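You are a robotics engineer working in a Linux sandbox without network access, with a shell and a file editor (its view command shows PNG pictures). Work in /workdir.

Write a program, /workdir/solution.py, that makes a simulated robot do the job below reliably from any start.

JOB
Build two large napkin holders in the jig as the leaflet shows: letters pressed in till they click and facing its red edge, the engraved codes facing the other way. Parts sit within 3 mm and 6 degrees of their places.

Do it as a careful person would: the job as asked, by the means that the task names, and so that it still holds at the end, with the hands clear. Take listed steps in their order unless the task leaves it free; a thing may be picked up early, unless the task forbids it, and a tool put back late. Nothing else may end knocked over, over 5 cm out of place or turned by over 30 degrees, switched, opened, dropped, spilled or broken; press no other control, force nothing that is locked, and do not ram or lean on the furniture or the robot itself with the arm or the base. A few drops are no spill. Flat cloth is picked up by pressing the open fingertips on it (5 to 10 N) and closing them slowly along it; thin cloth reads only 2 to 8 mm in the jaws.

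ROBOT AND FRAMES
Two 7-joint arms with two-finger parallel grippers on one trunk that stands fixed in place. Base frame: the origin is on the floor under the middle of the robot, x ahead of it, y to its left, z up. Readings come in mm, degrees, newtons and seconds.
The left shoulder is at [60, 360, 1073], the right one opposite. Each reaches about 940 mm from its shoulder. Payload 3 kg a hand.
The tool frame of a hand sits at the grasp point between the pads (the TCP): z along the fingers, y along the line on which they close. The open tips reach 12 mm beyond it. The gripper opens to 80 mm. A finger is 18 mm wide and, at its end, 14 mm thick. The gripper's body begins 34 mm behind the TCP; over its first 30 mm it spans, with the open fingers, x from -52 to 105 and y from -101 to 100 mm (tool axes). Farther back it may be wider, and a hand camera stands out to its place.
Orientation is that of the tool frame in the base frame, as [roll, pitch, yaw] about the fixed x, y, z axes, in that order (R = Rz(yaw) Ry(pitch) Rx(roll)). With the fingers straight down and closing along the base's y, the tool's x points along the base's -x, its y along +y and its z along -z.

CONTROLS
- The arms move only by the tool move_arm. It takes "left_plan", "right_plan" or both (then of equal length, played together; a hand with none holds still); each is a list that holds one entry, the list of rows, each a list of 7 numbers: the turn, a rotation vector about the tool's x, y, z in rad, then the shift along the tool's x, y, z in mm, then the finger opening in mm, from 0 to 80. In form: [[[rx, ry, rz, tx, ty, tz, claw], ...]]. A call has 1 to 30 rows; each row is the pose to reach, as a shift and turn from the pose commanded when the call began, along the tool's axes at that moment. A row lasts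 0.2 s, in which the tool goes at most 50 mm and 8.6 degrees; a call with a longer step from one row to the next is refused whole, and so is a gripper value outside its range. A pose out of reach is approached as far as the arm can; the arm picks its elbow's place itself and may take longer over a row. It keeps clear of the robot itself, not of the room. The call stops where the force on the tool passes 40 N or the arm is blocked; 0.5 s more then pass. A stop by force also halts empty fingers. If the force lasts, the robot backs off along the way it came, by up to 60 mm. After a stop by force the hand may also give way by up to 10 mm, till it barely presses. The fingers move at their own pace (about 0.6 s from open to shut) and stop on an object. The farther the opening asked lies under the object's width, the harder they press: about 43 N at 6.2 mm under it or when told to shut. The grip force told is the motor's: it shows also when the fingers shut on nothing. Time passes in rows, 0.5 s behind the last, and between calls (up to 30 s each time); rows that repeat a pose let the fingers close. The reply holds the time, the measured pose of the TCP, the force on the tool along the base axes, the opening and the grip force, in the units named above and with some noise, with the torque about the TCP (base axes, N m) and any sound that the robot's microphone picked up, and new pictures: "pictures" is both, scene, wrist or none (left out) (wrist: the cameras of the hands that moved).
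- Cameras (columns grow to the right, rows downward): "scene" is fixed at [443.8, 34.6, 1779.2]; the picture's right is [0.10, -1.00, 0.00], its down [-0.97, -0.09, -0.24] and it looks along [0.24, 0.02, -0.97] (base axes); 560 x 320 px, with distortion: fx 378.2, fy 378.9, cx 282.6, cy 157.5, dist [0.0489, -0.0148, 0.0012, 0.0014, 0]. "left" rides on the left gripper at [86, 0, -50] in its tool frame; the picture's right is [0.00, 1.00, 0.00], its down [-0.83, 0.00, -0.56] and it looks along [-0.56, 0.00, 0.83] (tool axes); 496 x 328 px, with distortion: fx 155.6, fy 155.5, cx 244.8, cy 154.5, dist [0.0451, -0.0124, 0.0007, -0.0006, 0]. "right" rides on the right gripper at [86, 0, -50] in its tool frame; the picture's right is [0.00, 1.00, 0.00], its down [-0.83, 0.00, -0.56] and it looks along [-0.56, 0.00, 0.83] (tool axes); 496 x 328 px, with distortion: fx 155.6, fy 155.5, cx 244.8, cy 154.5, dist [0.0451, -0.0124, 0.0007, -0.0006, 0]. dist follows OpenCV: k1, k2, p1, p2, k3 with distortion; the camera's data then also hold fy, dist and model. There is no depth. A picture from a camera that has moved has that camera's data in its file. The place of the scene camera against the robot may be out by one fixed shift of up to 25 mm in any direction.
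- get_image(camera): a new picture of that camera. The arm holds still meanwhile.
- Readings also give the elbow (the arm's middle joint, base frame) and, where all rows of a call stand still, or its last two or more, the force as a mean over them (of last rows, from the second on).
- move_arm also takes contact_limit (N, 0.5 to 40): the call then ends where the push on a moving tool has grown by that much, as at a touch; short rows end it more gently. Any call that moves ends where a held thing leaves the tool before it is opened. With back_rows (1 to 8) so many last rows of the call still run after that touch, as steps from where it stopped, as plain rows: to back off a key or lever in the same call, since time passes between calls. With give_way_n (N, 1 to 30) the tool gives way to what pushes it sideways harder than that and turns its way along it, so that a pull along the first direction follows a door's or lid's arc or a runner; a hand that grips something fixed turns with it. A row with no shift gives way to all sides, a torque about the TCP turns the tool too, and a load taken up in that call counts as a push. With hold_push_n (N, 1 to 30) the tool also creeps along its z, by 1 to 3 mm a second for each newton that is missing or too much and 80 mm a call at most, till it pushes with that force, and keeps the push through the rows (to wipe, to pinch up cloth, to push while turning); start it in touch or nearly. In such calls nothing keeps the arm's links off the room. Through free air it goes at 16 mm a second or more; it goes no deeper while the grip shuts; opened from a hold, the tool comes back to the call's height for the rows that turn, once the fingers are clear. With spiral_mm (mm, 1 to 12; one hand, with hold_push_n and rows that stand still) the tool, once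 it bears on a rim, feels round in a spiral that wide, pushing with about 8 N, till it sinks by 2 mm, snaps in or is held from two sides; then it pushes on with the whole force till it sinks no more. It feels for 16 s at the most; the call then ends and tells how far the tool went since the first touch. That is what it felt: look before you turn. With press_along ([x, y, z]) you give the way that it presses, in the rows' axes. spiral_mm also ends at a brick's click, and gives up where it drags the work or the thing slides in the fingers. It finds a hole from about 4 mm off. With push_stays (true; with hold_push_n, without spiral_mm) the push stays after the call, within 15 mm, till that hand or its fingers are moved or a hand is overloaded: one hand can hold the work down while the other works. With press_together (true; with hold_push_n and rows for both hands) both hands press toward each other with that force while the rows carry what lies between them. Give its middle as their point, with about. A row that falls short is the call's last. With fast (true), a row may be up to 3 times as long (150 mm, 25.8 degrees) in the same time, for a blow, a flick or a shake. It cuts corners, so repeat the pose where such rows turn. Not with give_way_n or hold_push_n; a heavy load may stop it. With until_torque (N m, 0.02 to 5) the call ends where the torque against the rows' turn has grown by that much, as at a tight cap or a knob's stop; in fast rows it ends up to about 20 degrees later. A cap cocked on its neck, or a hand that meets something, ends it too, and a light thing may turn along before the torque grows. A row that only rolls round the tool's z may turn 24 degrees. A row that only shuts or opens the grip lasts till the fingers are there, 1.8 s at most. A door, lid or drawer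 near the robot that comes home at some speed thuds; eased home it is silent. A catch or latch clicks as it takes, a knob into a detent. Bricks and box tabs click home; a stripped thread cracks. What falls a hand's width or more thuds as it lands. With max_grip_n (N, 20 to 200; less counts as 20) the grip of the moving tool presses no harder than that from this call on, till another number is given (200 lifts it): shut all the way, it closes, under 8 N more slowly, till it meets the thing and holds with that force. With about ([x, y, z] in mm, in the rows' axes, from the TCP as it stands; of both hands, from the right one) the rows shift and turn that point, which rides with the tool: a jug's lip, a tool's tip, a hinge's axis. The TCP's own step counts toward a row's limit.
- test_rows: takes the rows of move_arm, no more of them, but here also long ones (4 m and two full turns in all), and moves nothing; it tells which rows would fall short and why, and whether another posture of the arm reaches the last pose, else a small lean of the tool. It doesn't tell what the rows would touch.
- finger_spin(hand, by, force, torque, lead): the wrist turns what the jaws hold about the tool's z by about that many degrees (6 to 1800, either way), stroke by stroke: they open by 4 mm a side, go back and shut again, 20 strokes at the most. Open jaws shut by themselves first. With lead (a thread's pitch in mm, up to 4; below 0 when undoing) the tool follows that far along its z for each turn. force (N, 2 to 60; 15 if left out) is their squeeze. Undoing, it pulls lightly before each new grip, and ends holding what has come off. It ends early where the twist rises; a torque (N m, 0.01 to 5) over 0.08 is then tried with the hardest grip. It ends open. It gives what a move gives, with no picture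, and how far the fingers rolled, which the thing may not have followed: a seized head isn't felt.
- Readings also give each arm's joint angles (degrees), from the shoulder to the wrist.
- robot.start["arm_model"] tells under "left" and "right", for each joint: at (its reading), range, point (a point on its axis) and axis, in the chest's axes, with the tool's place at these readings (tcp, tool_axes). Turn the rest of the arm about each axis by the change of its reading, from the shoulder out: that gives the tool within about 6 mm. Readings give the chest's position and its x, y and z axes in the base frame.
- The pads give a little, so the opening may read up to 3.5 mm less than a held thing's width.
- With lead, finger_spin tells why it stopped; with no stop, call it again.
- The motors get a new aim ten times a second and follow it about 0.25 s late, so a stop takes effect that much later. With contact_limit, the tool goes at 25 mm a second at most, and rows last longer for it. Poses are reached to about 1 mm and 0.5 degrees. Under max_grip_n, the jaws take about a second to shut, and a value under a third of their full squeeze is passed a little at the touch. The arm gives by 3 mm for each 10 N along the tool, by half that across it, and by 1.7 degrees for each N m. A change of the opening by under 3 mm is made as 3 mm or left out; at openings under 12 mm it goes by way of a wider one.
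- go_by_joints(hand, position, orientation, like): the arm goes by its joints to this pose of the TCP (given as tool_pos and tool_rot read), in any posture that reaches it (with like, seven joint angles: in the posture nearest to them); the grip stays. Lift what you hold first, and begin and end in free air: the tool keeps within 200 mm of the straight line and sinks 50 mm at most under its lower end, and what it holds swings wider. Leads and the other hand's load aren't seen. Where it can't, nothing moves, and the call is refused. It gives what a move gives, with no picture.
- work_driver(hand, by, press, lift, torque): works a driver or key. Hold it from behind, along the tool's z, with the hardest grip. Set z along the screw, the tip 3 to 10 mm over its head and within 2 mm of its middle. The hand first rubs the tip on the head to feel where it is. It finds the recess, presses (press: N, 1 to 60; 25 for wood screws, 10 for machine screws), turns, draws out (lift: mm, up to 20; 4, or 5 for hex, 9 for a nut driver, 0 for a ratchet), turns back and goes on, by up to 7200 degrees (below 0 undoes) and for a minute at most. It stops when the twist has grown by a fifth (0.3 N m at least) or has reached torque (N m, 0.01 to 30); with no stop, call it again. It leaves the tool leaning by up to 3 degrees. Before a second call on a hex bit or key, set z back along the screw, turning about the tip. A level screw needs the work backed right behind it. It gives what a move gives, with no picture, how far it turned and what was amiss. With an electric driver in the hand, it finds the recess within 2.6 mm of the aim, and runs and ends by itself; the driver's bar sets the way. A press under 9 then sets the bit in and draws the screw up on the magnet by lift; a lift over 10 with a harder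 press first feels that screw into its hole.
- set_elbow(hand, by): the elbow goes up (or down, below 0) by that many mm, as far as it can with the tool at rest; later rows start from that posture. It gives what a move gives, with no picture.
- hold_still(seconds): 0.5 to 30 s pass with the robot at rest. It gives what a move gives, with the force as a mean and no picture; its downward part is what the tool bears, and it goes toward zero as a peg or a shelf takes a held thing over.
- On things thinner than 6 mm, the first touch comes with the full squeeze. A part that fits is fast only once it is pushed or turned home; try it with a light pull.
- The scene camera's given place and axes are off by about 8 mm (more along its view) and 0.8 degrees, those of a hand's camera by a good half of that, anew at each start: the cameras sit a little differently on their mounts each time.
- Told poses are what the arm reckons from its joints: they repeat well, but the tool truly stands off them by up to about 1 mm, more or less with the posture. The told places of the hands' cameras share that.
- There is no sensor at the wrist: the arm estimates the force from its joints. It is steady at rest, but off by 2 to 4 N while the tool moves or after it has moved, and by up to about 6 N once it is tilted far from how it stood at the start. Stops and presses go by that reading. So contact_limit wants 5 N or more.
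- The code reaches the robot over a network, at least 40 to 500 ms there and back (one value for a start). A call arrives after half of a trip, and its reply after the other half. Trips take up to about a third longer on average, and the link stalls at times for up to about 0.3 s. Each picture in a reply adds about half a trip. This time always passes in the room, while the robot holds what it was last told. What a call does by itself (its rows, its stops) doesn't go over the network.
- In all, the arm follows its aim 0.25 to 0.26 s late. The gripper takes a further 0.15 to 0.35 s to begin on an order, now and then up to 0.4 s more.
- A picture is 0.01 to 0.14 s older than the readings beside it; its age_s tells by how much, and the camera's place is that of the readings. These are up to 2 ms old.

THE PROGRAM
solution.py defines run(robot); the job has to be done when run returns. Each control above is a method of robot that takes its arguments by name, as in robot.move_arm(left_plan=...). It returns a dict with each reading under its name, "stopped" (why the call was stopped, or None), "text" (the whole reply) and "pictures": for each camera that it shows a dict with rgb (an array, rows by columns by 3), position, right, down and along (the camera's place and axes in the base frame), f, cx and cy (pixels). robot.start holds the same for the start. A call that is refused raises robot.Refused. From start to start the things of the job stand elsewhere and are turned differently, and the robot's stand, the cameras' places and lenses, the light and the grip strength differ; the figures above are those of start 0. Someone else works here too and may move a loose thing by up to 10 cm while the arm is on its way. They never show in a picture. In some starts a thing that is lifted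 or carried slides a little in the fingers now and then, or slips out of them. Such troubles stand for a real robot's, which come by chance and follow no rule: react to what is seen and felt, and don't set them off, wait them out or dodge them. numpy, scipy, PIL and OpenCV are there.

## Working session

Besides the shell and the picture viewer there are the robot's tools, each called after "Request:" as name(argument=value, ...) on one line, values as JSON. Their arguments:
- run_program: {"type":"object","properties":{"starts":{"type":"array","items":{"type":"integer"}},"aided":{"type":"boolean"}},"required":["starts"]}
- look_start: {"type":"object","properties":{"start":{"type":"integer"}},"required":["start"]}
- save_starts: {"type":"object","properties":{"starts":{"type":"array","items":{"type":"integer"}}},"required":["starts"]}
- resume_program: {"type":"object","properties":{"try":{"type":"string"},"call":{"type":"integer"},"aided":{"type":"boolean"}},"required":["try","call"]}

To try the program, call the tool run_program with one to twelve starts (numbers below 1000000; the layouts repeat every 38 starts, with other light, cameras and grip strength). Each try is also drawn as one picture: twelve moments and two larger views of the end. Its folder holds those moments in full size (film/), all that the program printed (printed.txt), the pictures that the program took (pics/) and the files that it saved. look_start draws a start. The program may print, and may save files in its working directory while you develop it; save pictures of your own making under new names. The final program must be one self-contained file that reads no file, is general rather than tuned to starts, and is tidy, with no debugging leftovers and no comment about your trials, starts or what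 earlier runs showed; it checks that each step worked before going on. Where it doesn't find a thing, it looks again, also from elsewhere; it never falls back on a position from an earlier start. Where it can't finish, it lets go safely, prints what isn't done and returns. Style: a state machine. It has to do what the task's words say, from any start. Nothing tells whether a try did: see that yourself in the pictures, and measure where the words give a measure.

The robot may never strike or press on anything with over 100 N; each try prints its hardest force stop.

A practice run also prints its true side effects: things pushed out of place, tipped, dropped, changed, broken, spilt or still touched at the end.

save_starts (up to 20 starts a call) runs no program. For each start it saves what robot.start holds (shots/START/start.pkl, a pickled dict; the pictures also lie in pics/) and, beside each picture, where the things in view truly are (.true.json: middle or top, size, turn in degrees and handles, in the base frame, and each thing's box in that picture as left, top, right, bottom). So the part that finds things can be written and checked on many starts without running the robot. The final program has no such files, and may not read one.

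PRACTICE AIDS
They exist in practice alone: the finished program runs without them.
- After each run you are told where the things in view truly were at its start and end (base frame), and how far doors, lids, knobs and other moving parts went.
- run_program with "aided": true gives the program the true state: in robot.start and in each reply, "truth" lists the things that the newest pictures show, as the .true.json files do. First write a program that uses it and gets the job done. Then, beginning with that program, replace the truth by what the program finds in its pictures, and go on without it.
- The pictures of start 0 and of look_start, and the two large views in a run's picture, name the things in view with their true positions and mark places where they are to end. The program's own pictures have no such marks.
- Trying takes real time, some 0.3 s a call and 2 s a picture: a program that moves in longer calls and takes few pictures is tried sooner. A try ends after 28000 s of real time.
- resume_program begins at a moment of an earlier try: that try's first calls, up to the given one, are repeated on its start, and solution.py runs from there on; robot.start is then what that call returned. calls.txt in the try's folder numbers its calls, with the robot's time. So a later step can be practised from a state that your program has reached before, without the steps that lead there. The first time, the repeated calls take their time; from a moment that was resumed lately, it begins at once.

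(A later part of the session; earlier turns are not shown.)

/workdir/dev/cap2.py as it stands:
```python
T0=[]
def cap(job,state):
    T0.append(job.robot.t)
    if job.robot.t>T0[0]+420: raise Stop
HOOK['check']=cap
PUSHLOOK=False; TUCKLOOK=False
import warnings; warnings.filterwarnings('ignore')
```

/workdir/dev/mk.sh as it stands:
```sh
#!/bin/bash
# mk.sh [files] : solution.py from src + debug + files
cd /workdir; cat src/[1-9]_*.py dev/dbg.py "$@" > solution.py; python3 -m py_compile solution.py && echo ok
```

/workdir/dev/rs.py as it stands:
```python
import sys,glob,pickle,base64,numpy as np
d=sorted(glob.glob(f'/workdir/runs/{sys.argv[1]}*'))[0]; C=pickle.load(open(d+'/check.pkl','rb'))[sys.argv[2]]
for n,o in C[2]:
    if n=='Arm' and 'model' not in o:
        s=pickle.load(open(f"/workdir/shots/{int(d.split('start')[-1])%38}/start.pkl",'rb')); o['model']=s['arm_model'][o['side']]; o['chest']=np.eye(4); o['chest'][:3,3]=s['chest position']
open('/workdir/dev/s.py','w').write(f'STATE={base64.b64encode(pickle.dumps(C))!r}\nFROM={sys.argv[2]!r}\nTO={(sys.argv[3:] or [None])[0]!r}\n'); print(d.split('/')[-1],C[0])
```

```bash
cd /workdir; cat runs/099_start215/notes.txt | cut -c1-220; grep -n "rear\|insert" runs/094_start218/notes.txt | tail -20 | cut -c1-200; grep '==' runs/094_start218/notes.txt | tail -22
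```

```text
[736,-1] == RESTOCK:left_K 1231
[739,-1] joints left [  18.   -1.   -2.  129.    0.   52. -119.] 1.7
[741,-1] move left 52.50 6.35 46.39 [ -2. -34. 177.] [ 20.   8. 134.] [-224. -230.   10.   10.  -36.   36.] False
[749,-1] above [-0.1   0.1   0.14  0.08 -0.17 -0.38]
[750,-1] beside [-0.19 -0.26 -0.63] [-0.2 -2.2  0.3]
[751,-1] seize left K 51.40 52.50
[755,0] in hand [-8.59 -0.26  0.21  0.33  0.46  0.14] 0.83
[757,0] laid 0.10 [-0.7 -1.   0.8]
[759,0] == SEARCH:left_K 1289
[762,0] joints left [  31.   -1.  -15.  129.   -0.   52. -119.] 3.4
[765,0] joints right [  19.   -1.   -4.  129.    0.   52. -120.] 1.5
[780,3] examine left K [-76.96 -96.33 -10.84   4.8   -7.66  36.87] 1.17 3
[780,3] == RESTOCK:left_K+ 1321
[783,3] joints left [  11.   -1.    5.  129.    0.   52. -119.] 1.1
[785,3] move left 27.30 14.20 16.58 [ 19. -26.  37.] [ -0. -27.  -0.] [-141. -130.   12.    0.    0.   -0.] False
[793,3] above [-0.02 -0.2   0.03 -0.23  0.04  0.04]
[794,3] beside [ 0.28 -0.24 -1.05] [-0.4 -0.2  1. ]
[795,3] seize left K 26.10 27.30
[798,4] in hand [-0.56 -7.03  2.36  0.55  0.48  0.27] 0.94
[802,4] laid 3.41 [ 1.  -2.2  5.7]
[804,4] == SEARCH:left_K+ 1385
[807,4] joints left [  10.   -1.    6.  129.    0.   52. -119.] 1.5
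[810,4] joints right [  18.   -1.   -3.  129.    0.   52. -120.] 0.9
[828,7] examine left K [-0.09  1.04 -0.11 -0.21  0.1   0.18] 1.16 3
[828,7] == FIND:left_K 1416
77:[322,56] insert 0.00 0.00 [ 0.32  0.24 -0.23 -0.25  0.01  0.16] [-1.2 -0.9  5.2]
94:[373,63] insert 0.00 0.00 [-0.32 -0.22 -0.15  0.08  0.06 -0.33] [-0.4 -2.9  1.7]
406:[1103,148] rear [-0.66  1.72 -1.01 -0.32  1.36 -0.19] 0.62
407:[1107,148] insert 0.00 0.00 [-0.19  5.71 -1.71  0.16  0.07  0.2 ] [-0.8 -0.6 11.6]
408:[1111,148] insert -1.60 0.00 [-1.38  5.81 -1.3   0.16  0.07  0.2 ] [-1.7 -0.5 10.7]
409:[1115,148] insert 1.60 0.00 [ 1.7   5.7  -1.44  0.16  0.07  0.3 ] [-2.2  0.5 11.5]
410:[1119,148] insert 0.00 -1.30 [ 0.65 -2.48  1.03  0.    0.05  0.2 ] [ 0.   0.6 -3.6]
411:[1125,148] insert 0.00 1.30 [ 0.4   5.62 -2.6   0.08  0.01  0.2 ] [-3.  -0.9 10.5]
412:[1130,148] insert -1.60 -1.30 [-2.06  5.61  0.11  0.16  0.07  0.2 ] [-2.4 -0.7 10.8]
413:[1137,148] insert -1.60 1.30 [-1.71  5.9  -2.09  0.16  0.07  0.3 ] [-0.4 -0.1  9.8]
414:[1141,148] insert 1.60 -1.30 [ 1.66 -2.68  1.5   0.08  0.11  0.2 ] [-1.5 -1.2 -2.7]
415:[1145,148] insert 1.60 1.30 [ 1.49  5.5  -2.43  0.16  0.07  0.3 ] [-2.6  0.2 10. ]
419:[1150,149] rear [-0.45  2.42  0.2   0.64  1.09 -0.34] 0.70
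420:[1154,149] insert 0.00 0.00 [ 0.41 -2.6   0.2  -0.16  0.14  0.4 ] [-3.2 -1.7 -3.5]
421:[1158,149] insert -1.60 0.00 [-1.33  2.75 -0.07  0.08  0.11  0.  ] [-0.9 -2.9  4.5]
435:[1200,154] rear [ 0.81 -0.12 -1.86 -0.85 -0.02 -0.32] 0.63
436:[1206,154] insert 0.00 0.00 [-0.09  1.12 -0.48 -0.08 -0.04  0.1 ] [ 1.3 -0.9  3.8]
[852,118] == FIND:right_5 1657
[857,120] == TAKE:right_5 1664
[866,120] == INSTALL:right_5 1681
[907,124] == FIND:right_last_8 1766
[912,126] == TAKE:right_last_8 1772
[921,126] == INSTALL:right_last_8 1794
[957,130] == FIND:right_K 1860
[962,132] == TAKE:right_K 1866
[973,132] == INSTALL:right_K 1894
[1016,137] == FIND:right_N 1974
[1021,139] == TAKE:right_N 1981
[1030,139] == INSTALL:right_N 1999
[1069,144] == FIND:left_engraved_plate 2068
[1084,147] == TAKE:left_engraved_plate 2098
[1097,147] == INSTALL:left_engraved_plate 2132
[1145,148] == RECOVER:left_engraved_plate 2260
[1147,148] == INSTALL:left_engraved_plate+ 2262
[1170,150] == FIND:right_engraved_plate 2312
[1181,153] == TAKE:right_engraved_plate 2332
[1194,153] == INSTALL:right_engraved_plate 2365
[1218,155] == INSPECT 2420
[1244,158] == FINISH 2473
```

```bash
cd /workdir; python3 dev/rs.py 094_start218 INSPECT; dev/mk.sh dev/cap2.py dev/s.py
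```

```text
094_start218 1218
ok
```

Request:
resume_program(try="094_start218", call=1218)

```text
start 218: the program ran to its end; ended at 2483 s after 32 calls; force stops 0; side effects: none; picture: runs/100_start218/film.png
truly, at the start (base frame, mm): large slotted foot middle [605.0, 420.0, 758.0], turned -90.0 degrees; large engraved plate middle [695.0, 420.0, 804.0], turned -90.0 degrees; large drilled plate middle [828.0, 420.0, 797.0], turned -90.0 degrees; large slotted foot middle [605.0, -210.0, 758.0], turned -90.0 degrees; large engraved plate middle [695.0, -210.0, 804.0], turned -90.0 degrees; large drilled plate middle [828.0, -210.0, 797.0], turned -90.0 degrees; large letter k middle [676.0, 246.0, 755.0], turned -90.0 degrees; large letter n middle [676.0, 174.0, 755.0], turned -90.0 degrees; large digit eight middle [608.0, 210.0, 755.0], turned -90.0 degrees; large digit five middle [608.0, 262.0, 755.0], turned -90.0 degrees; large digit eight middle [608.0, 158.0, 755.0], turned -90.0 degrees; large letter k middle [676.0, -36.0, 755.0], turned -90.0 degrees; large letter n middle [676.0, 36.0, 755.0], turned -90.0 degrees; large digit eight middle [608.0, 52.0, 755.0], turned -90.0 degrees; large digit five middle [608.0, -52.0, 755.0], turned -90.0 degrees; large digit eight middle [608.0, 0.0, 755.0], turned -90.0 degrees
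truly, at the end (base frame, mm): large slotted foot middle [805.0, 200.0, 753.0], turned -90.0 degrees; large engraved plate middle [827.0, 199.0, 806.0], turned 90.0 degrees; large drilled plate middle [783.0, 10.0, 805.0], turned -89.0 degrees; large slotted foot middle [805.0, 10.0, 753.0], turned -90.0 degrees; large engraved plate middle [827.0, 11.0, 806.0], turned 90.0 degrees; large drilled plate middle [783.0, 200.0, 805.0], turned -91.0 degrees; large letter k middle [779.0, 220.0, 830.0], turned -91.0 degrees; large letter n middle [779.0, 181.0, 830.0], turned -91.0 degrees; large digit eight middle [779.0, 223.0, 785.0], turned -91.0 degrees; large digit five middle [779.0, 200.0, 785.0], turned -91.0 degrees; large digit eight middle [779.0, 178.0, 785.0], turned -91.0 degrees; large letter k middle [779.0, 31.0, 830.0], turned -89.0 degrees; large letter n middle [780.0, -9.0, 830.0], turned -89.0 degrees; large digit eight middle [780.0, -12.0, 785.0], turned -89.0 degrees; large digit five middle [779.0, 11.0, 785.0], turned -89.0 degrees; large digit eight middle [779.0, 33.0, 785.0], turned -89.0 degrees
Both napkin holders are built.
```

```bash
cd /workdir; cat runs/100_start218/notes.txt | cut -c1-220
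```

```text
[1218,-1] == INSPECT 2420
[1221,-1] joints right [  29.   -1.  -13.  129.    0.   52. -119.] 1.9
[1224,0] overhang [-0.28  0.29 -0.01 -4.35  0.75  3.58] 0.96
[1236,1] overhang [-0.29  0.28 -0.12 -0.46  0.76  2.61] 0.92
[1238,2] stands left drilled plate 2.56 4.37 0.12 0.79
[1238,2] stands left engraved plate 0.95 1.64 0.43 0.94
[1241,2] joints left [  17.   -1.   -1.  129.    0.   52. -119.] 1.9
[1244,3] overhang [ 0.4   0.1   0.46 -0.41 -0.21  0.58] 0.96
[1246,4] stands right drilled plate -0.61 0.78 -0.02 0.88
[1246,4] stands right engraved plate -1.07 0.06 -0.29 0.78
[1246,4] == FINISH 2475
[1249,4] joints right [  25.   -1.   -9.  129.   -0.   51. -119.] 1.8
```

```bash
cd /workdir; cat dev/final.py; python3 dev/final.py; wc -l solution.py; sed -n 1,40p solution.py; grep -n -i "note\b\|note(\|# note\|globals()\|truth\|pickle\|open(\|checkpoint\|start [0-9]\|trial" solution.py | head -20
```

```text
"""final.py [out]: the clean program from src"""
import glob,re,sys,ast
s=''.join(open(f).read() for f in sorted(glob.glob('/workdir/src/[1-9]_*.py')))
s='\n'.join(l for l in s.split('\n') if not re.search(r'\bnote\(|# note$',l))
s=s.replace('except self.robot.Refused as e:','except self.robot.Refused:')
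ast.parse(s)
open(sys.argv[1] if len(sys.argv)>1 else '/workdir/solution.py','w').write(s)
# unused names
tree=ast.parse(s)
for fn in ast.walk(tree):
    if isinstance(fn,ast.FunctionDef):
        st={n.id for n in ast.walk(fn) if isinstance(n,ast.Name) and isinstance(n.ctx,ast.Store)}; ld={n.id for n in ast.walk(fn) if isinstance(n,ast.Name) and isinstance(n.ctx,ast.Load)}
        un=st-ld-{'_'}
        if un: print('unused in',fn.name,un)
        ua={a.arg for a in fn.args.args}-ld-{'self','_'}
        if ua: print('unused arg in',fn.name,ua)
names=re.findall(r'^\s*(?:def|class) (\w+)',s,re.M)+re.findall(r'^([A-Z_]+)\b',s,re.M)
for n in set(names):
    if len(re.findall(r'\b'+n+r'\b',s))<2: print('once:',n)
import builtins
defined={n.id for n in ast.walk(tree) if isinstance(n,ast.Name) and isinstance(n.ctx,ast.Store)}|{n.name for n in ast.walk(tree) if isinstance(n,(ast.FunctionDef,ast.ClassDef))}|{a.arg for n in ast.walk(tree) if isinstance(n,ast.arguments) for a in n.args+n.kwonlyargs+[x for x in (n.vararg,n.kwarg) if x]}|{(a.asname or a.name) for n in ast.walk(tree) if isinstance(n,(ast.Import,ast.ImportFrom)) for a in n.names}|set(dir(builtins))|{n.name for n in ast.walk(tree) if isinstance(n,ast.ExceptHandler)}
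print('undefined:',{n.id for n in ast.walk(tree) if isinstance(n,ast.Name)}-defined, 'lines',s.count('\n'),'longest',max(map(len,s.split('\n'))))
unused arg in signs {'pose', 'views'}
unused arg in entries {'grasp'}
once: finish
once: survey
once: restock
once: inspect
once: recover
undefined: set() lines 2507 longest 178
2507 solution.py
"""Builds two napkin holders in the jig, each kit with the arm on its side.

Lengths are in mm and angles in degrees. Poses are 4 x 4 matrices. The frame of a part has u to
the right and v upward as one reads it, and w out of its face, in which the origin lies. The
jig's frame has u to the right, v away from the red edge and w up from the pockets' floor.
"""
from collections import Counter
from contextlib import suppress
from dataclasses import dataclass
from enum import Enum, auto
from functools import lru_cache
from itertools import product

import cv2
import numpy as np
from scipy.ndimage import gaussian_filter1d, map_coordinates, maximum_filter1d
from scipy.optimize import least_squares
from scipy.spatial.distance import cdist
from scipy.spatial.transform import Rotation


# ---------------------------------------------------------------- poses

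def shift(x=0.0, y=0.0, z=0.0):
    pose = np.eye(4)
    pose[:3, 3] = x, y, z
    return pose


def turn(axes, degrees):
    pose = np.eye(4)
    pose[:3, :3] = Rotation.from_euler(axes, degrees, degrees=True).as_matrix()
    return pose


def from_vector(vector):
    """The pose of a rotation vector in degrees followed by a shift."""
    pose = shift(*vector[3:6])
    pose[:3, :3] = cv2.Rodrigues(np.radians(vector[:3]))[0]
    return pose
```

```bash
cd /workdir; cp solution.py clean_101.py; rm -rf src_101; cp -r src src_101
```

```text
(no output)
```

Request:
run_program(starts=[224,225,226,227,228,229,230,231,232,233,234,235])

```text
start 224: the program ran to its end; ended at 3451 s after 1954 calls; force stops 1, the hardest at 40 N; side effects: none; picture: runs/101_start224/film.png
truly, at the start (base frame, mm): large slotted foot middle [655.0, 270.0, 758.0], turned -90.0 degrees; large engraved plate middle [745.0, 270.0, 804.0], turned -90.0 degrees; large drilled plate middle [878.0, 270.0, 797.0], turned -90.0 degrees; large slotted foot middle [655.0, -360.0, 758.0], turned -90.0 degrees; large engraved plate middle [745.0, -360.0, 804.0], turned -90.0 degrees; large drilled plate middle [877.0, -360.0, 797.0], turned -90.0 degrees; large letter k middle [726.0, 96.0, 755.0], turned -90.0 degrees; large letter n middle [726.0, 24.0, 755.0], turned -90.0 degrees; large digit eight middle [658.0, 60.0, 755.0], turned -90.0 degrees; large digit five middle [658.0, 112.0, 755.0], turned -90.0 degrees; large digit eight middle [658.0, 8.0, 755.0], turned -90.0 degrees; large letter k middle [726.0, -186.0, 755.0], turned -90.0 degrees; large letter n middle [726.0, -114.0, 755.0], turned -90.0 degrees; large digit eight middle [658.0, -98.0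, 755.0], turned -90.0 degrees; large digit five middle [658.0, -202.0, 755.0], turned -90.0 degrees; large digit eight middle [658.0, -150.0, 755.0], turned -90.0 degrees
truly, at the end (base frame, mm): large slotted foot middle [855.0, 50.0, 753.0], turned -90.0 degrees; large engraved plate middle [877.0, 49.0, 806.0], turned 90.0 degrees; large drilled plate middle [833.0, -140.0, 805.0], turned -89.0 degrees; large slotted foot middle [855.0, -140.0, 753.0], turned -90.0 degrees; large engraved plate middle [877.0, -139.0, 806.0], turned 90.0 degrees; large drilled plate middle [833.0, 50.0, 805.0], turned -90.0 degrees; large letter k middle [829.0, 71.0, 830.0], turned -90.0 degrees; large letter n middle [829.0, 31.0, 830.0], turned -90.0 degrees; large letter k middle [829.0, -119.0, 830.0], turned -89.0 degrees; large letter n middle [829.0, -159.0, 830.0], turned -89.0 degrees
survey (the job): the left arm was stopped (stopped in row 7 (left hand): the force on the tool passed its limit at 40 N (the readings are from after the stop); the commanded pose is now the measured one)
install (left drilled plate): it slipped out of the right hand
install (right first 8): it did not click
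install (right first 8): it did not click
install (right N): it did not click
Both napkin holders are built.

start 225: the program ran to its end; ended at 2410 s after 1101 calls; force stops 0; side effects: none; picture: runs/101_start225/film.png
truly, at the start (base frame, mm): large slotted foot middle [555.0, 320.0, 758.0], turned -90.0 degrees; large engraved plate middle [645.0, 320.0, 804.0], turned -90.0 degrees; large drilled plate middle [778.0, 320.0, 797.0], turned -90.0 degrees; large slotted foot middle [555.0, -310.0, 758.0], turned -90.0 degrees; large engraved plate middle [645.0, -310.0, 804.0], turned -90.0 degrees; large drilled plate middle [777.0, -310.0, 797.0], turned -90.0 degrees; large letter k middle [626.0, 146.0, 755.0], turned -90.0 degrees; large letter n middle [626.0, 74.0, 755.0], turned -90.0 degrees; large digit eight middle [558.0, 110.0, 755.0], turned -90.0 degrees; large digit five middle [558.0, 162.0, 755.0], turned -90.0 degrees; large digit eight middle [558.0, 58.0, 755.0], turned -90.0 degrees; large letter k middle [626.0, -136.0, 755.0], turned -90.0 degrees; large letter n middle [626.0, -64.0, 755.0], turned -90.0 degrees; large digit eight middle [558.0, -48.0, 755.0], turned -90.0 degrees; large digit five middle [558.0, -152.0, 755.0], turned -90.0 degrees; large digit eight middle [558.0, -100.0, 755.0], turned -90.0 degrees
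truly, at the end (base frame, mm): large slotted foot middle [755.0, 99.0, 753.0], turned -90.0 degrees; large engraved plate middle [777.0, 99.0, 806.0], turned 89.0 degrees; large drilled plate middle [733.0, -90.0, 805.0], turned -89.0 degrees; large slotted foot middle [755.0, -90.0, 753.0], turned -90.0 degrees; large engraved plate middle [777.0, -89.0, 806.0], turned 91.0 degrees; large drilled plate middle [733.0, 100.0, 805.0], turned -91.0 degrees; large letter k middle [730.0, 120.0, 830.0], turned -91.0 degrees; large letter n middle [729.0, 81.0, 830.0], turned -91.0 degrees; large digit eight middle [730.0, 123.0, 785.0], turned -91.0 degrees; large digit five middle [729.0, 100.0, 785.0], turned -91.0 degrees; large digit eight middle [729.0, 78.0, 785.0], turned -91.0 degrees; large letter k middle [729.0, -70.0, 830.0], turned -89.0 degrees; large letter n middle [730.0, -109.0, 830.0], turned -89.0 degrees; large digit eight middle [730.0, -112.0, 785.0], turned -89.0 degrees; large digit five middle [729.0, -89.0, 785.0], turned -89.0 degrees; large digit eight middle [729.0, -67.0, 785.0], turned -89.0 degrees
Both napkin holders are built.

start 226: the program ran to its end; ended at 2454 s after 1345 calls; force stops 0; side effects: none; picture: runs/101_start226/film.png
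truly, at the start (base frame, mm): large slotted foot middle [505.0, 270.0, 758.0], turned -90.0 degrees; large engraved plate middle [595.0, 270.0, 804.0], turned -90.0 degrees; large drilled plate middle [728.0, 270.0, 797.0], turned -90.0 degrees; large slotted foot middle [505.0, -360.0, 758.0], turned -90.0 degrees; large engraved plate middle [595.0, -360.0, 804.0], turned -90.0 degrees; large drilled plate middle [727.0, -360.0, 797.0], turned -90.0 degrees; large letter k middle [576.0, 96.0, 755.0], turned -90.0 degrees; large letter n middle [576.0, 24.0, 755.0], turned -90.0 degrees; large digit eight middle [508.0, 60.0, 755.0], turned -90.0 degrees; large digit five middle [508.0, 112.0, 755.0], turned -90.0 degrees; large digit eight middle [508.0, 8.0, 755.0], turned -90.0 degrees; large letter k middle [576.0, -186.0, 755.0], turned -90.0 degrees; large letter n middle [576.0, -114.0, 755.0], turned -90.0 degrees; large digit eight middle [508.0, -98.0, 755.0], turned -90.0 degrees; large digit five middle [508.0, -202.0, 755.0], turned -90.0 degrees; large digit eight middle [508.0, -150.0, 755.0], turned -90.0 degrees
truly, at the end (base frame, mm): large slotted foot middle [705.0, 50.0, 753.0], turned -90.0 degrees; large engraved plate middle [727.0, 50.0, 806.0], turned 89.0 degrees; large drilled plate middle [683.0, -140.0, 805.0], turned -89.0 degrees; large slotted foot middle [705.0, -140.0, 753.0], turned -90.0 degrees; large engraved plate middle [727.0, -139.0, 806.0], turned 91.0 degrees; large drilled plate middle [683.0, 51.0, 805.0], turned -91.0 degrees; large letter k middle [680.0, 71.0, 830.0], turned -91.0 degrees; large letter n middle [679.0, 32.0, 830.0], turned -91.0 degrees; large digit eight middle [680.0, 74.0, 785.0],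 turned -91.0 degrees; large digit five middle [679.0, 52.0, 785.0], turned -91.0 degrees; large digit eight middle [679.0, 29.0, 785.0], turned -91.0 degrees; large letter k middle [679.0, -120.0, 830.0], turned -89.0 degrees; large letter n middle [680.0, -159.0, 830.0], turned -89.0 degrees; large digit eight middle [680.0, -162.0, 785.0], turned -89.0 degrees; large digit five middle [679.0, -139.0, 785.0], turned -89.0 degrees; large digit eight middle [679.0, -117.0, 785.0], turned -89.0 degrees
install (left first 8): it did not click
install (left first 8): it did not click
Both napkin holders are built.

start 227: the program ran to its end; ended at 2200 s after 1077 calls; force stops 0; side effects: none; picture: runs/101_start227/film.png
truly, at the start (base frame, mm): large slotted foot middle [555.0, 270.0, 758.0], turned -90.0 degrees; large engraved plate middle [645.0, 270.0, 804.0], turned -90.0 degrees; large drilled plate middle [778.0, 270.0, 797.0], turned -90.0 degrees; large slotted foot middle [555.0, -360.0, 758.0], turned -90.0 degrees; large engraved plate middle [645.0, -360.0, 804.0], turned -90.0 degrees; large drilled plate middle [778.0, -360.0, 797.0], turned -90.0 degrees; large letter k middle [626.0, 96.0, 755.0], turned -90.0 degrees; large letter n middle [626.0, 24.0, 755.0], turned -90.0 degrees; large digit eight middle [558.0, 60.0, 755.0], turned -90.0 degrees; large digit five middle [558.0, 112.0, 755.0], turned -90.0 degrees; large digit eight middle [558.0, 8.0, 755.0], turned -90.0 degrees; large letter k middle [626.0, -186.0, 755.0], turned -90.0 degrees; large letter n middle [626.0, -114.0, 755.0], turned -90.0 degrees; large digit eight middle [558.0, -98.0, 755.0], turned -90.0 degrees; large digit five middle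 [558.0, -202.0, 755.0], turned -90.0 degrees; large digit eight middle [558.0, -150.0, 755.0], turned -90.0 degrees
truly, at the end (base frame, mm): large slotted foot middle [755.0, 50.0, 753.0], turned -90.0 degrees; large engraved plate middle [777.0, 50.0, 806.0], turned 90.0 degrees; large drilled plate middle [733.0, -141.0, 805.0], turned -89.0 degrees; large slotted foot middle [755.0, -140.0, 753.0], turned -90.0 degrees; large engraved plate middle [777.0, -140.0, 806.0], turned 90.0 degrees; large drilled plate middle [733.0, 51.0, 805.0], turned -91.0 degrees; large letter k middle [730.0, 72.0, 830.0], turned -91.0 degrees; large letter n middle [729.0, 32.0, 830.0], turned -91.0 degrees; large digit eight middle [730.0, 74.0, 785.0], turned -91.0 degrees; large digit five middle [729.0, 52.0, 785.0], turned -91.0 degrees; large digit eight middle [729.0, 29.0, 785.0], turned -91.0 degrees; large letter k middle [729.0, -120.0, 830.0], turned -89.0 degrees; large letter n middle [730.0, -160.0, 830.0], turned -89.0 degrees; large digit eight middle [730.0, -163.0, 785.0], turned -89.0 degrees; large digit five middle [729.0, -140.0, 785.0], turned -89.0 degrees; large digit eight middle [729.0, -118.0, 785.0], turned -89.0 degrees
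Both napkin holders are built.

start 228: the program ran to its end; ended at 1979 s after 1084 calls; force stops 0; side effects: none; picture: runs/101_start228/film.png
truly, at the start (base frame, mm): large slotted foot middle [605.0, 370.0, 758.0], turned -90.0 degrees; large engraved plate middle [695.0, 370.0, 804.0], turned -90.0 degrees; large drilled plate middle [828.0, 370.0, 797.0], turned -90.0 degrees; large slotted foot middle [605.0, -260.0, 758.0], turned -90.0 degrees; large engraved plate middle [695.0, -260.0, 804.0], turned -90.0 degrees; large drilled plate middle [828.0, -260.0, 797.0], turned -90.0 degrees; large letter k middle [676.0, 196.0, 755.0], turned -90.0 degrees; large letter n middle [676.0, 124.0, 755.0], turned -90.0 degrees; large digit eight middle [608.0, 160.0, 755.0], turned -90.0 degrees; large digit five middle [608.0, 212.0, 755.0], turned -90.0 degrees; large digit eight middle [608.0, 108.0, 755.0], turned -90.0 degrees; large letter k middle [676.0, -86.0, 755.0], turned -90.0 degrees; large letter n middle [676.0, -14.0, 755.0], turned -90.0 degrees; large digit eight middle [608.0, 2.0, 755.0], turned -90.0 degrees; large digit five middle [608.0, -102.0, 755.0], turned -90.0 degrees; large digit eight middle [608.0, -50.0, 755.0], turned -90.0 degrees
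truly, at the end (base frame, mm): large slotted foot middle [805.0, 150.0, 753.0], turned -90.0 degrees; large engraved plate middle [827.0, 149.0, 806.0], turned 90.0 degrees; large drilled plate middle [783.0, -40.0, 805.0], turned -89.0 degrees; large slotted foot middle [805.0, -40.0, 753.0], turned -90.0 degrees; large engraved plate middle [827.0, -40.0, 806.0], turned 90.0 degrees; large drilled plate middle [783.0, 150.0, 805.0], turned -91.0 degrees; large letter k middle [780.0, 171.0, 830.0], turned -91.0 degrees; large letter n middle [779.0, 131.0, 830.0], turned -91.0 degrees; large digit eight middle [780.0, 173.0, 785.0], turned -91.0 degrees; large digit five middle [779.0, 151.0, 785.0], turned -91.0 degrees; large digit eight middle [779.0, 128.0, 785.0], turned -91.0 degrees; large letter k middle [779.0, -20.0, 830.0], turned -89.0 degrees; large letter n middle [780.0, -60.0, 830.0], turned -89.0 degrees; large digit eight middle [780.0, -62.0, 785.0], turned -89.0 degrees; large digit five middle [779.0, -40.0, 785.0], turned -89.0 degrees; large digit eight middle [779.0, -17.0, 785.0], turned -89.0 degrees
Both napkin holders are built.

start 229: the program ran to its end; ended at 2312 s after 1245 calls; force stops 0; side effects: none; picture: runs/101_start229/film.png
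truly, at the start (base frame, mm): large slotted foot middle [555.0, 320.0, 758.0], turned -90.0 degrees; large engraved plate middle [645.0, 320.0, 804.0], turned -90.0 degrees; large drilled plate middle [778.0, 320.0, 797.0], turned -90.0 degrees; large slotted foot middle [555.0, -310.0, 758.0], turned -90.0 degrees; large engraved plate middle [645.0, -310.0, 804.0], turned -90.0 degrees; large drilled plate middle [777.0, -310.0, 797.0], turned -90.0 degrees; large letter k middle [626.0, 146.0, 755.0], turned -90.0 degrees; large letter n middle [626.0, 74.0, 755.0], turned -90.0 degrees; large digit eight middle [558.0, 110.0, 755.0], turned -90.0 degrees; large digit five middle [558.0, 162.0, 755.0], turned -90.0 degrees; large digit eight middle [558.0, 58.0, 755.0], turned -90.0 degrees; large letter k middle [626.0, -136.0, 755.0], turned -90.0 degrees; large letter n middle [626.0, -64.0, 755.0], turned -90.0 degrees; large digit eight middle [558.0, -48.0, 755.0], turned -90.0 degrees; large digit five middle [558.0, -152.0, 755.0], turned -90.0 degrees; large digit eight middle [558.0, -100.0, 755.0], turned -90.0 degrees
truly, at the end (base frame, mm): large slotted foot middle [755.0, 100.0, 753.0], turned -90.0 degrees; large engraved plate middle [777.0, 99.0, 806.0], turned 89.0 degrees; large drilled plate middle [733.0, -91.0, 805.0], turned -89.0 degrees; large slotted foot middle [755.0, -91.0, 753.0], turned -90.0 degrees; large engraved plate middle [777.0, -90.0, 806.0], turned 91.0 degrees; large drilled plate middle [733.0, 100.0, 805.0], turned -91.0 degrees; large letter k middle [730.0, 121.0, 830.0], turned -91.0 degrees; large letter n middle [729.0, 81.0, 830.0], turned -91.0 degrees; large digit eight middle [730.0, 124.0, 785.0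], turned -91.0 degrees; large digit five middle [729.0, 101.0, 785.0], turned -91.0 degrees; large digit eight middle [729.0, 79.0, 785.0], turned -91.0 degrees; large letter k middle [729.0, -70.0, 830.0], turned -89.0 degrees; large letter n middle [730.0, -110.0, 830.0], turned -89.0 degrees; large digit eight middle [730.0, -113.0, 785.0], turned -89.0 degrees; large digit five middle [729.0, -90.0, 785.0], turned -89.0 degrees; large digit eight middle [729.0, -68.0, 785.0], turned -89.0 degrees
install (right first 8): it did not click
Both napkin holders are built.

start 230: the program ran to its end; ended at 2114 s after 1075 calls; force stops 0; side effects: none; picture: runs/101_start230/film.png
truly, at the start (base frame, mm): large slotted foot middle [555.0, 270.0, 758.0], turned -90.0 degrees; large engraved plate middle [645.0, 270.0, 804.0], turned -90.0 degrees; large drilled plate middle [778.0, 270.0, 797.0], turned -90.0 degrees; large slotted foot middle [555.0, -360.0, 758.0], turned -90.0 degrees; large engraved plate middle [645.0, -360.0, 804.0], turned -90.0 degrees; large drilled plate middle [777.0, -360.0, 797.0], turned -90.0 degrees; large letter k middle [626.0, 96.0, 755.0], turned -90.0 degrees; large letter n middle [626.0, 24.0, 755.0], turned -90.0 degrees; large digit eight middle [558.0, 60.0, 755.0], turned -90.0 degrees; large digit five middle [558.0, 112.0, 755.0], turned -90.0 degrees; large digit eight middle [558.0, 8.0, 755.0], turned -90.0 degrees; large letter k middle [626.0, -186.0, 755.0], turned -90.0 degrees; large letter n middle [626.0, -114.0, 755.0], turned -90.0 degrees; large digit eight middle [558.0, -98.0, 755.0], turned -90.0 degrees; large digit five middle [558.0, -202.0, 755.0], turned -90.0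 degrees; large digit eight middle [558.0, -150.0, 755.0], turned -90.0 degrees
truly, at the end (base frame, mm): large slotted foot middle [755.0, 50.0, 753.0], turned -90.0 degrees; large engraved plate middle [777.0, 50.0, 806.0], turned 89.0 degrees; large drilled plate middle [733.0, -140.0, 805.0], turned -89.0 degrees; large slotted foot middle [755.0, -140.0, 753.0], turned -90.0 degrees; large engraved plate middle [777.0, -139.0, 806.0], turned 91.0 degrees; large drilled plate middle [733.0, 51.0, 805.0], turned -91.0 degrees; large letter k middle [730.0, 71.0, 830.0], turned -91.0 degrees; large letter n middle [729.0, 32.0, 830.0], turned -91.0 degrees; large digit eight middle [730.0, 74.0, 785.0], turned -91.0 degrees; large digit five middle [729.0, 51.0, 785.0], turned -91.0 degrees; large digit eight middle [729.0, 29.0, 785.0], turned -91.0 degrees; large letter k middle [729.0, -120.0, 830.0], turned -89.0 degrees; large letter n middle [730.0, -159.0, 830.0], turned -89.0 degrees; large digit eight middle [730.0, -162.0, 785.0], turned -89.0 degrees; large digit five middle [729.0, -140.0, 785.0], turned -89.0 degrees; large digit eight middle [729.0, -117.0, 785.0], turned -89.0 degrees
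Both napkin holders are built.

start 231: the program ran to its end; ended at 2826 s after 1454 calls; force stops 0; side effects: none; picture: runs/101_start231/film.png
truly, at the start (base frame, mm): large slotted foot middle [605.0, 370.0, 758.0], turned -90.0 degrees; large engraved plate middle [695.0, 370.0, 804.0], turned -90.0 degrees; large drilled plate middle [828.0, 370.0, 797.0], turned -90.0 degrees; large slotted foot middle [605.0, -260.0, 758.0], turned -90.0 degrees; large engraved plate middle [695.0, -260.0, 804.0], turned -90.0 degrees; large drilled plate middle [827.0, -260.0, 797.0], turned -90.0 degrees; large letter k middle [676.0, 196.0, 755.0], turned -90.0 degrees; large letter n middle [676.0, 124.0, 755.0], turned -90.0 degrees; large digit eight middle [608.0, 160.0, 755.0], turned -90.0 degrees; large digit five middle [608.0, 212.0, 755.0], turned -90.0 degrees; large digit eight middle [608.0, 108.0, 755.0], turned -90.0 degrees; large letter k middle [676.0, -86.0, 755.0], turned -90.0 degrees; large letter n middle [676.0, -14.0, 755.0], turned -90.0 degrees; large digit eight middle [608.0, 2.0, 755.0], turned -90.0 degrees; large digit five middle [608.0, -102.0, 755.0], turned -90.0 degrees; large digit eight middle [608.0, -50.0, 755.0], turned -90.0 degrees
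truly, at the end (base frame, mm): large slotted foot middle [805.0, 149.0, 753.0], turned -90.0 degrees; large engraved plate middle [827.0, 149.0, 806.0], turned 89.0 degrees; large drilled plate middle [783.0, -40.0, 805.0], turned -89.0 degrees; large slotted foot middle [805.0, -40.0, 753.0], turned -90.0 degrees; large engraved plate middle [827.0, -39.0, 806.0], turned 91.0 degrees; large drilled plate middle [783.0, 150.0, 805.0], turned -91.0 degrees; large letter k middle [780.0, 171.0, 830.0], turned -91.0 degrees; large letter n middle [779.0, 131.0, 830.0], turned -91.0 degrees; large digit eight middle [780.0, 173.0, 785.0], turned -91.0 degrees; large digit five middle [779.0, 151.0, 785.0], turned -91.0 degrees; large digit eight middle [779.0, 128.0, 785.0], turned -91.0 degrees; large letter k middle [779.0, -20.0, 830.0], turned -89.0 degrees; large letter n middle [780.0, -59.0, 830.0], turned -89.0 degrees; large digit eight middle [780.0, -62.0, 785.0], turned -89.0 degrees; large digit five middle [779.0, -40.0, 785.0], turned -89.0 degrees; large digit eight middle [779.0, -17.0, 785.0], turned -89.0 degrees
install (right first 8): it slipped out of the right hand
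install (right first 8): it did not click
Both napkin holders are built.

start 232: the program ran to its end; ended at 3261 s after 1683 calls; force stops 0; side effects: none; picture: runs/101_start232/film.png
truly, at the start (base frame, mm): large slotted foot middle [655.0, 320.0, 758.0], turned -90.0 degrees; large engraved plate middle [745.0, 320.0, 804.0], turned -90.0 degrees; large drilled plate middle [878.0, 320.0, 797.0], turned -90.0 degrees; large slotted foot middle [655.0, -310.0, 758.0], turned -90.0 degrees; large engraved plate middle [745.0, -310.0, 804.0], turned -90.0 degrees; large drilled plate middle [877.0, -310.0, 797.0], turned -90.0 degrees; large letter k middle [726.0, 146.0, 755.0], turned -90.0 degrees; large letter n middle [726.0, 74.0, 755.0], turned -90.0 degrees; large digit eight middle [658.0, 110.0, 755.0], turned -90.0 degrees; large digit five middle [658.0, 162.0, 755.0], turned -90.0 degrees; large digit eight middle [658.0, 58.0, 755.0], turned -90.0 degrees; large letter k middle [726.0, -136.0, 755.0], turned -90.0 degrees; large letter n middle [726.0, -64.0, 755.0], turned -90.0 degrees; large digit eight middle [658.0, -48.0, 755.0], turned -90.0 degrees; large digit five middle [658.0, -152.0, 755.0], turned -90.0 degrees; large digit eight middle [658.0, -100.0, 755.0], turned -90.0 degrees
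truly, at the end (base frame, mm): large slotted foot middle [855.0, 100.0, 753.0], turned -90.0 degrees; large engraved plate middle [877.0, 100.0, 806.0], turned 90.0 degrees; large drilled plate middle [833.0, -91.0, 805.0], turned -90.0 degrees; large slotted foot middle [855.0, -91.0, 753.0], turned -90.0 degrees; large engraved plate middle [877.0, -91.0, 806.0], turned 90.0 degrees; large drilled plate middle [832.0, 101.0, 805.0], turned -90.0 degrees; large letter k middle [829.0, 121.0, 830.0], turned -90.0 degrees; large letter n middle [829.0, 81.0, 830.0], turned -90.0 degrees; large digit eight middle [829.0, 124.0, 785.0], turned -90.0 degrees; large digit five middle [829.0, 101.0, 785.0], turned -90.0 degrees; large digit eight middle [829.0, 79.0, 785.0], turned -90.0 degrees; large letter k middle [829.0, -70.0, 830.0], turned -90.0 degrees; large letter n middle [829.0, -110.0, 830.0], turned 90.0 degrees; large digit eight middle [829.0, -113.0, 785.0], turned -90.0 degrees; large digit five middle [829.0, -90.0, 785.0], turned -90.0 degrees; large digit eight middle [829.0, -68.0, 785.0], turned -90.0 degrees
install (left last 8): it has slid in the fingers
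install (right N): it slipped out of the right hand
restock (right N): it slipped out of the right hand
install (right N): it slipped out of the right hand
take (right engraved plate): it slipped out of the right hand
Both napkin holders are built.

start 233: the program ran to its end; ended at 2198 s after 1268 calls; force stops 0; side effects: none; picture: runs/101_start233/film.png
truly, at the start (base frame, mm): large slotted foot middle [505.0, 420.0, 758.0], turned -90.0 degrees; large engraved plate middle [595.0, 420.0, 804.0], turned -90.0 degrees; large drilled plate middle [728.0, 420.0, 797.0], turned -90.0 degrees; large slotted foot middle [505.0, -210.0, 758.0], turned -90.0 degrees; large engraved plate middle [595.0, -210.0, 804.0], turned -90.0 degrees; large drilled plate middle [728.0, -210.0, 797.0], turned -90.0 degrees; large letter k middle [576.0, 246.0, 755.0], turned -90.0 degrees; large letter n middle [576.0, 174.0, 755.0], turned -90.0 degrees; large digit eight middle [508.0, 210.0, 755.0], turned -90.0 degrees; large digit five middle [508.0, 262.0, 755.0], turned -90.0 degrees; large digit eight middle [508.0, 158.0, 755.0], turned -90.0 degrees; large letter k middle [576.0, -36.0, 755.0], turned -90.0 degrees; large letter n middle [576.0, 36.0, 755.0], turned -90.0 degrees; large digit eight middle [508.0, 52.0, 755.0], turned -90.0 degrees; large digit five middle [508.0, -52.0, 755.0], turned -90.0 degrees; large digit eight middle [508.0, 0.0, 755.0], turned -90.0 degrees
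truly, at the end (base frame, mm): large slotted foot middle [705.0, 200.0, 753.0], turned -90.0 degrees; large engraved plate middle [727.0, 199.0, 806.0], turned 90.0 degrees; large drilled plate middle [683.0, 10.0, 805.0], turned -89.0 degrees; large slotted foot middle [705.0, 10.0, 753.0], turned -90.0 degrees; large engraved plate middle [727.0, 10.0, 806.0], turned 91.0 degrees; large drilled plate middle [683.0, 200.0, 805.0], turned -91.0 degrees; large letter k middle [680.0, 221.0, 830.0], turned -91.0 degrees; large letter n middle [679.0, 181.0, 830.0], turned -91.0 degrees; large digit eight middle [680.0, 223.0, 785.0], turned -91.0 degrees; large digit five middle [679.0, 201.0, 785.0], turned -91.0 degrees; large digit eight middle [679.0, 178.0, 785.0], turned -91.0 degrees; large letter k middle [679.0, 30.0, 830.0], turned -89.0 degrees; large letter n middle [680.0, -10.0, 830.0], turned -89.0 degrees; large digit eight middle [680.0, -12.0, 785.0], turned -89.0 degrees; large digit five middle [679.0, 10.0, 785.0], turned -89.0 degrees; large digit eight middle [679.0, 33.0, 785.0], turned -89.0 degrees
install (left last 8): it did not click
Both napkin holders are built.

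start 234: the program ran to its end; ended at 3841 s after 2080 calls; force stops 0; side effects: none; picture: runs/101_start234/film.png
truly, at the start (base frame, mm): large slotted foot middle [655.0, 270.0, 758.0], turned -90.0 degrees; large engraved plate middle [745.0, 270.0, 804.0], turned -90.0 degrees; large drilled plate middle [878.0, 270.0, 797.0], turned -90.0 degrees; large slotted foot middle [655.0, -360.0, 758.0], turned -90.0 degrees; large engraved plate middle [745.0, -360.0, 804.0], turned -90.0 degrees; large drilled plate middle [877.0, -360.0, 797.0], turned -90.0 degrees; large letter k middle [726.0, 96.0, 755.0], turned -90.0 degrees; large letter n middle [726.0, 24.0, 755.0], turned -90.0 degrees; large digit eight middle [658.0, 60.0, 755.0], turned -90.0 degrees; large digit five middle [658.0, 112.0, 755.0], turned -90.0 degrees; large digit eight middle [658.0, 8.0, 755.0], turned -90.0 degrees; large letter k middle [726.0, -186.0, 755.0], turned -90.0 degrees; large letter n middle [726.0, -114.0, 755.0], turned -90.0 degrees; large digit eight middle [658.0, -98.0, 755.0], turned -90.0 degrees; large digit five middle [658.0, -202.0, 755.0], turned -90.0 degrees; large digit eight middle [658.0, -150.0, 755.0], turned -90.0 degrees
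truly, at the end (base frame, mm): large slotted foot middle [855.0, 50.0, 753.0], turned -90.0 degrees; large engraved plate middle [877.0, 50.0, 806.0], turned 90.0 degrees; large drilled plate middle [832.0, -141.0, 805.0], turned -90.0 degrees; large slotted foot middle [855.0, -140.0, 753.0], turned -90.0 degrees; large engraved plate middle [877.0, -140.0, 806.0], turned 90.0 degrees; large drilled plate middle [832.0, 51.0, 805.0], turned -90.0 degrees; large letter k middle [829.0, 71.0, 830.0], turned -90.0 degrees; large letter n middle [829.0, 32.0, 830.0], turned -90.0 degrees; large digit eight middle [829.0, 74.0, 785.0], turned -90.0 degrees; large digit five middle [829.0, 51.0, 785.0], turned -90.0 degrees; large digit eight middle [829.0, 29.0, 785.0], turned -90.0 degrees; large letter k middle [829.0, -120.0, 830.0], turned -90.0 degrees; large letter n middle [829.0, -160.0, 830.0], turned -90.0 degrees; large digit eight middle [829.0, -162.0, 785.0], turned -90.0 degrees; large digit five middle [829.0, -140.0, 785.0], turned -90.0 degrees; large digit eight middle [829.0, -117.0, 785.0], turned -90.0 degrees
take (right foot): it slipped out of the right hand
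install (left first 8): it has slid in the fingers
recover (left first 8): it slipped out of the left hand
install (right last 8): it slipped out of the right hand
restock (right last 8): it slipped out of the right hand
install (right last 8): it slipped out of the right hand
install (right last 8): it slipped out of the right hand
Both napkin holders are built.

start 235: the program ran to its end; ended at 2170 s after 1089 calls; force stops 0; side effects: none; picture: runs/101_start235/film.png
truly, at the start (base frame, mm): large slotted foot middle [555.0, 420.0, 758.0], turned -90.0 degrees; large engraved plate middle [645.0, 420.0, 804.0], turned -90.0 degrees; large drilled plate middle [778.0, 420.0, 797.0], turned -90.0 degrees; large slotted foot middle [555.0, -210.0, 758.0], turned -90.0 degrees; large engraved plate middle [645.0, -210.0, 804.0], turned -90.0 degrees; large drilled plate middle [777.0, -210.0, 797.0], turned -90.0 degrees; large letter k middle [626.0, 246.0, 755.0], turned -90.0 degrees; large letter n middle [626.0, 174.0, 755.0], turned -90.0 degrees; large digit eight middle [558.0, 210.0, 755.0], turned -90.0 degrees; large digit five middle [558.0, 262.0, 755.0], turned -90.0 degrees; large digit eight middle [558.0, 158.0, 755.0], turned -90.0 degrees; large letter k middle [626.0, -36.0, 755.0], turned -90.0 degrees; large letter n middle [626.0, 36.0, 755.0], turned -90.0 degrees; large digit eight middle [558.0, 52.0, 755.0], turned -90.0 degrees; large digit five middle [558.0, -52.0, 755.0], turned -90.0 degrees; large digit eight middle [558.0, 0.0, 755.0], turned -90.0 degrees
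truly, at the end (base frame, mm): large slotted foot middle [755.0, 200.0, 753.0], turned -90.0 degrees; large engraved plate middle [777.0, 200.0, 806.0], turned 90.0 degrees; large drilled plate middle [733.0, 9.0, 805.0], turned -90.0 degrees; large slotted foot middle [755.0, 10.0, 753.0], turned -90.0 degrees; large engraved plate middle [778.0, 10.0, 806.0], turned 90.0 degrees; large drilled plate middle [733.0, 201.0, 805.0], turned -90.0 degrees; large letter k middle [730.0, 221.0, 830.0], turned -90.0 degrees; large letter n middle [729.0, 182.0, 830.0], turned -90.0 degrees; large digit eight middle [730.0, 224.0, 785.0], turned -90.0 degrees; large digit five middle [729.0, 202.0, 785.0], turned -90.0 degrees; large digit eight middle [729.0, 179.0, 785.0], turned -90.0 degrees; large letter k middle [730.0, 30.0, 830.0], turned -90.0 degrees; large letter n middle [730.0, -10.0, 830.0], turned -90.0 degrees; large digit eight middle [730.0, -12.0, 785.0], turned -90.0 degrees; large digit five middle [730.0, 10.0, 785.0], turned -90.0 degrees; large digit eight middle [730.0, 33.0, 785.0], turned -90.0 degrees
Both napkin holders are built.
```

```bash
cd /workdir; ls runs/101_start224; ls runs/101_start224/pics | wc -l; ls runs/101_start224/pics | head -40 | tr '\n' ' '; echo; ls runs/101_start224/pics | grep png | tail -8; head -90 runs/101_start224/calls.txt | tr '\n' ';' | cut -c1-2500; ls runs/101_start224/film
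```

```text
calls.txt
film
film.png
pics
printed.txt
solution.py
510
000_left.json 000_left.png 000_right.json 000_right.png 000_scene.json 000_scene.png 013_left.json 013_left.png 016_left.json 016_left.png 019_left.json 019_left.png 021_left.json 021_left.png 023_left.json 023_left.png 035_left.json 035_left.png 039_left.json 039_left.png 041_left.json 041_left.png 044_left.json 044_left.png 046_left.json 046_left.png 049_left.json 049_left.png 051_left.json 051_left.png 054_left.json 054_left.png 056_left.json 056_left.png 059_left.json 059_left.png 061_left.json 061_left.png 064_left.json 064_left.png 
937_left.png
942_left.png
944_left.png
949_left.png
951_left.png
977_left.png
979_left.png
995_left.png
1 1.4 s move_arm;2 5.3 s go_by_joints;3 7.1 s move_arm;4 8.5 s move_arm;5 12.5 s go_by_joints;6 14.3 s move_arm;7 15.4 s move_arm;8 16.6 s move_arm;9 19.2 s move_arm;10 20.0 s move_arm;11 22.2 s move_arm;12 23.2 s move_arm;13 24.0 s move_arm;14 25.5 s move_arm;15 26.3 s move_arm;16 28.0 s move_arm;17 28.8 s move_arm;18 30.4 s move_arm;19 31.2 s move_arm;20 33.6 s move_arm;21 35.4 s move_arm;22 37.2 s move_arm;23 39.7 s go_by_joints;24 41.5 s move_arm;25 42.7 s move_arm;26 43.9 s move_arm;27 46.6 s move_arm;28 47.4 s move_arm;29 49.5 s move_arm;30 50.5 s move_arm;31 51.2 s move_arm;32 52.8 s move_arm;33 53.5 s move_arm;34 55.0 s move_arm;35 55.8 s move_arm;36 57.5 s move_arm;37 58.3 s move_arm;38 60.6 s move_arm;39 61.4 s move_arm;40 64.6 s move_arm;41 65.3 s move_arm;42 68.0 s move_arm;43 68.8 s move_arm;44 70.6 s move_arm;45 71.4 s move_arm;46 73.9 s move_arm;47 74.7 s move_arm;48 77.0 s move_arm;49 77.9 s move_arm;50 79.3 s move_arm;51 80.1 s move_arm;52 83.3 s move_arm;53 87.9 s move_arm;54 89.3 s move_arm;55 90.2 s move_arm;56 92.5 s move_arm;57 93.4 s move_arm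;58 95.2 s move_arm;59 97.6 s move_arm;60 99.2 s move_arm;61 100.3 s move_arm;62 101.1 s move_arm;63 102.4 s move_arm;64 105.8 s move_arm;65 106.9 s move_arm;66 107.7 s move_arm;67 109.6 s move_arm;68 112.1 s move_arm;69 115.2 s go_by_joints;70 117.0 s move_arm;71 119.7 s move_arm;72 120.7 s move_arm;73 121.5 s move_arm;74 123.0 s move_arm;75 123.8 s move_arm;76 125.4 s move_arm;77 126.3 s move_arm;78 128.0 s move_arm;79 128.8 s move_arm;80 131.2 s move_arm;81 132.1 s move_arm;82 135.0 s move_arm;83 135.8 s move_arm;84 138.3 s move_arm;85 139.1 s move_arm;86 140.8 s move_arm;87 141.6 s move_arm;88 144.1 s move_arm;89 144.8 s move_arm;90 147.2 s move_arm;
00_0s.png
01_74s.png
02_163s.png
03_323s.png
04_612s.png
05_839s.png
06_1273s.png
07_1746s.png
08_2265s.png
09_2644s.png
10_3090s.png
11_3451s.png
```

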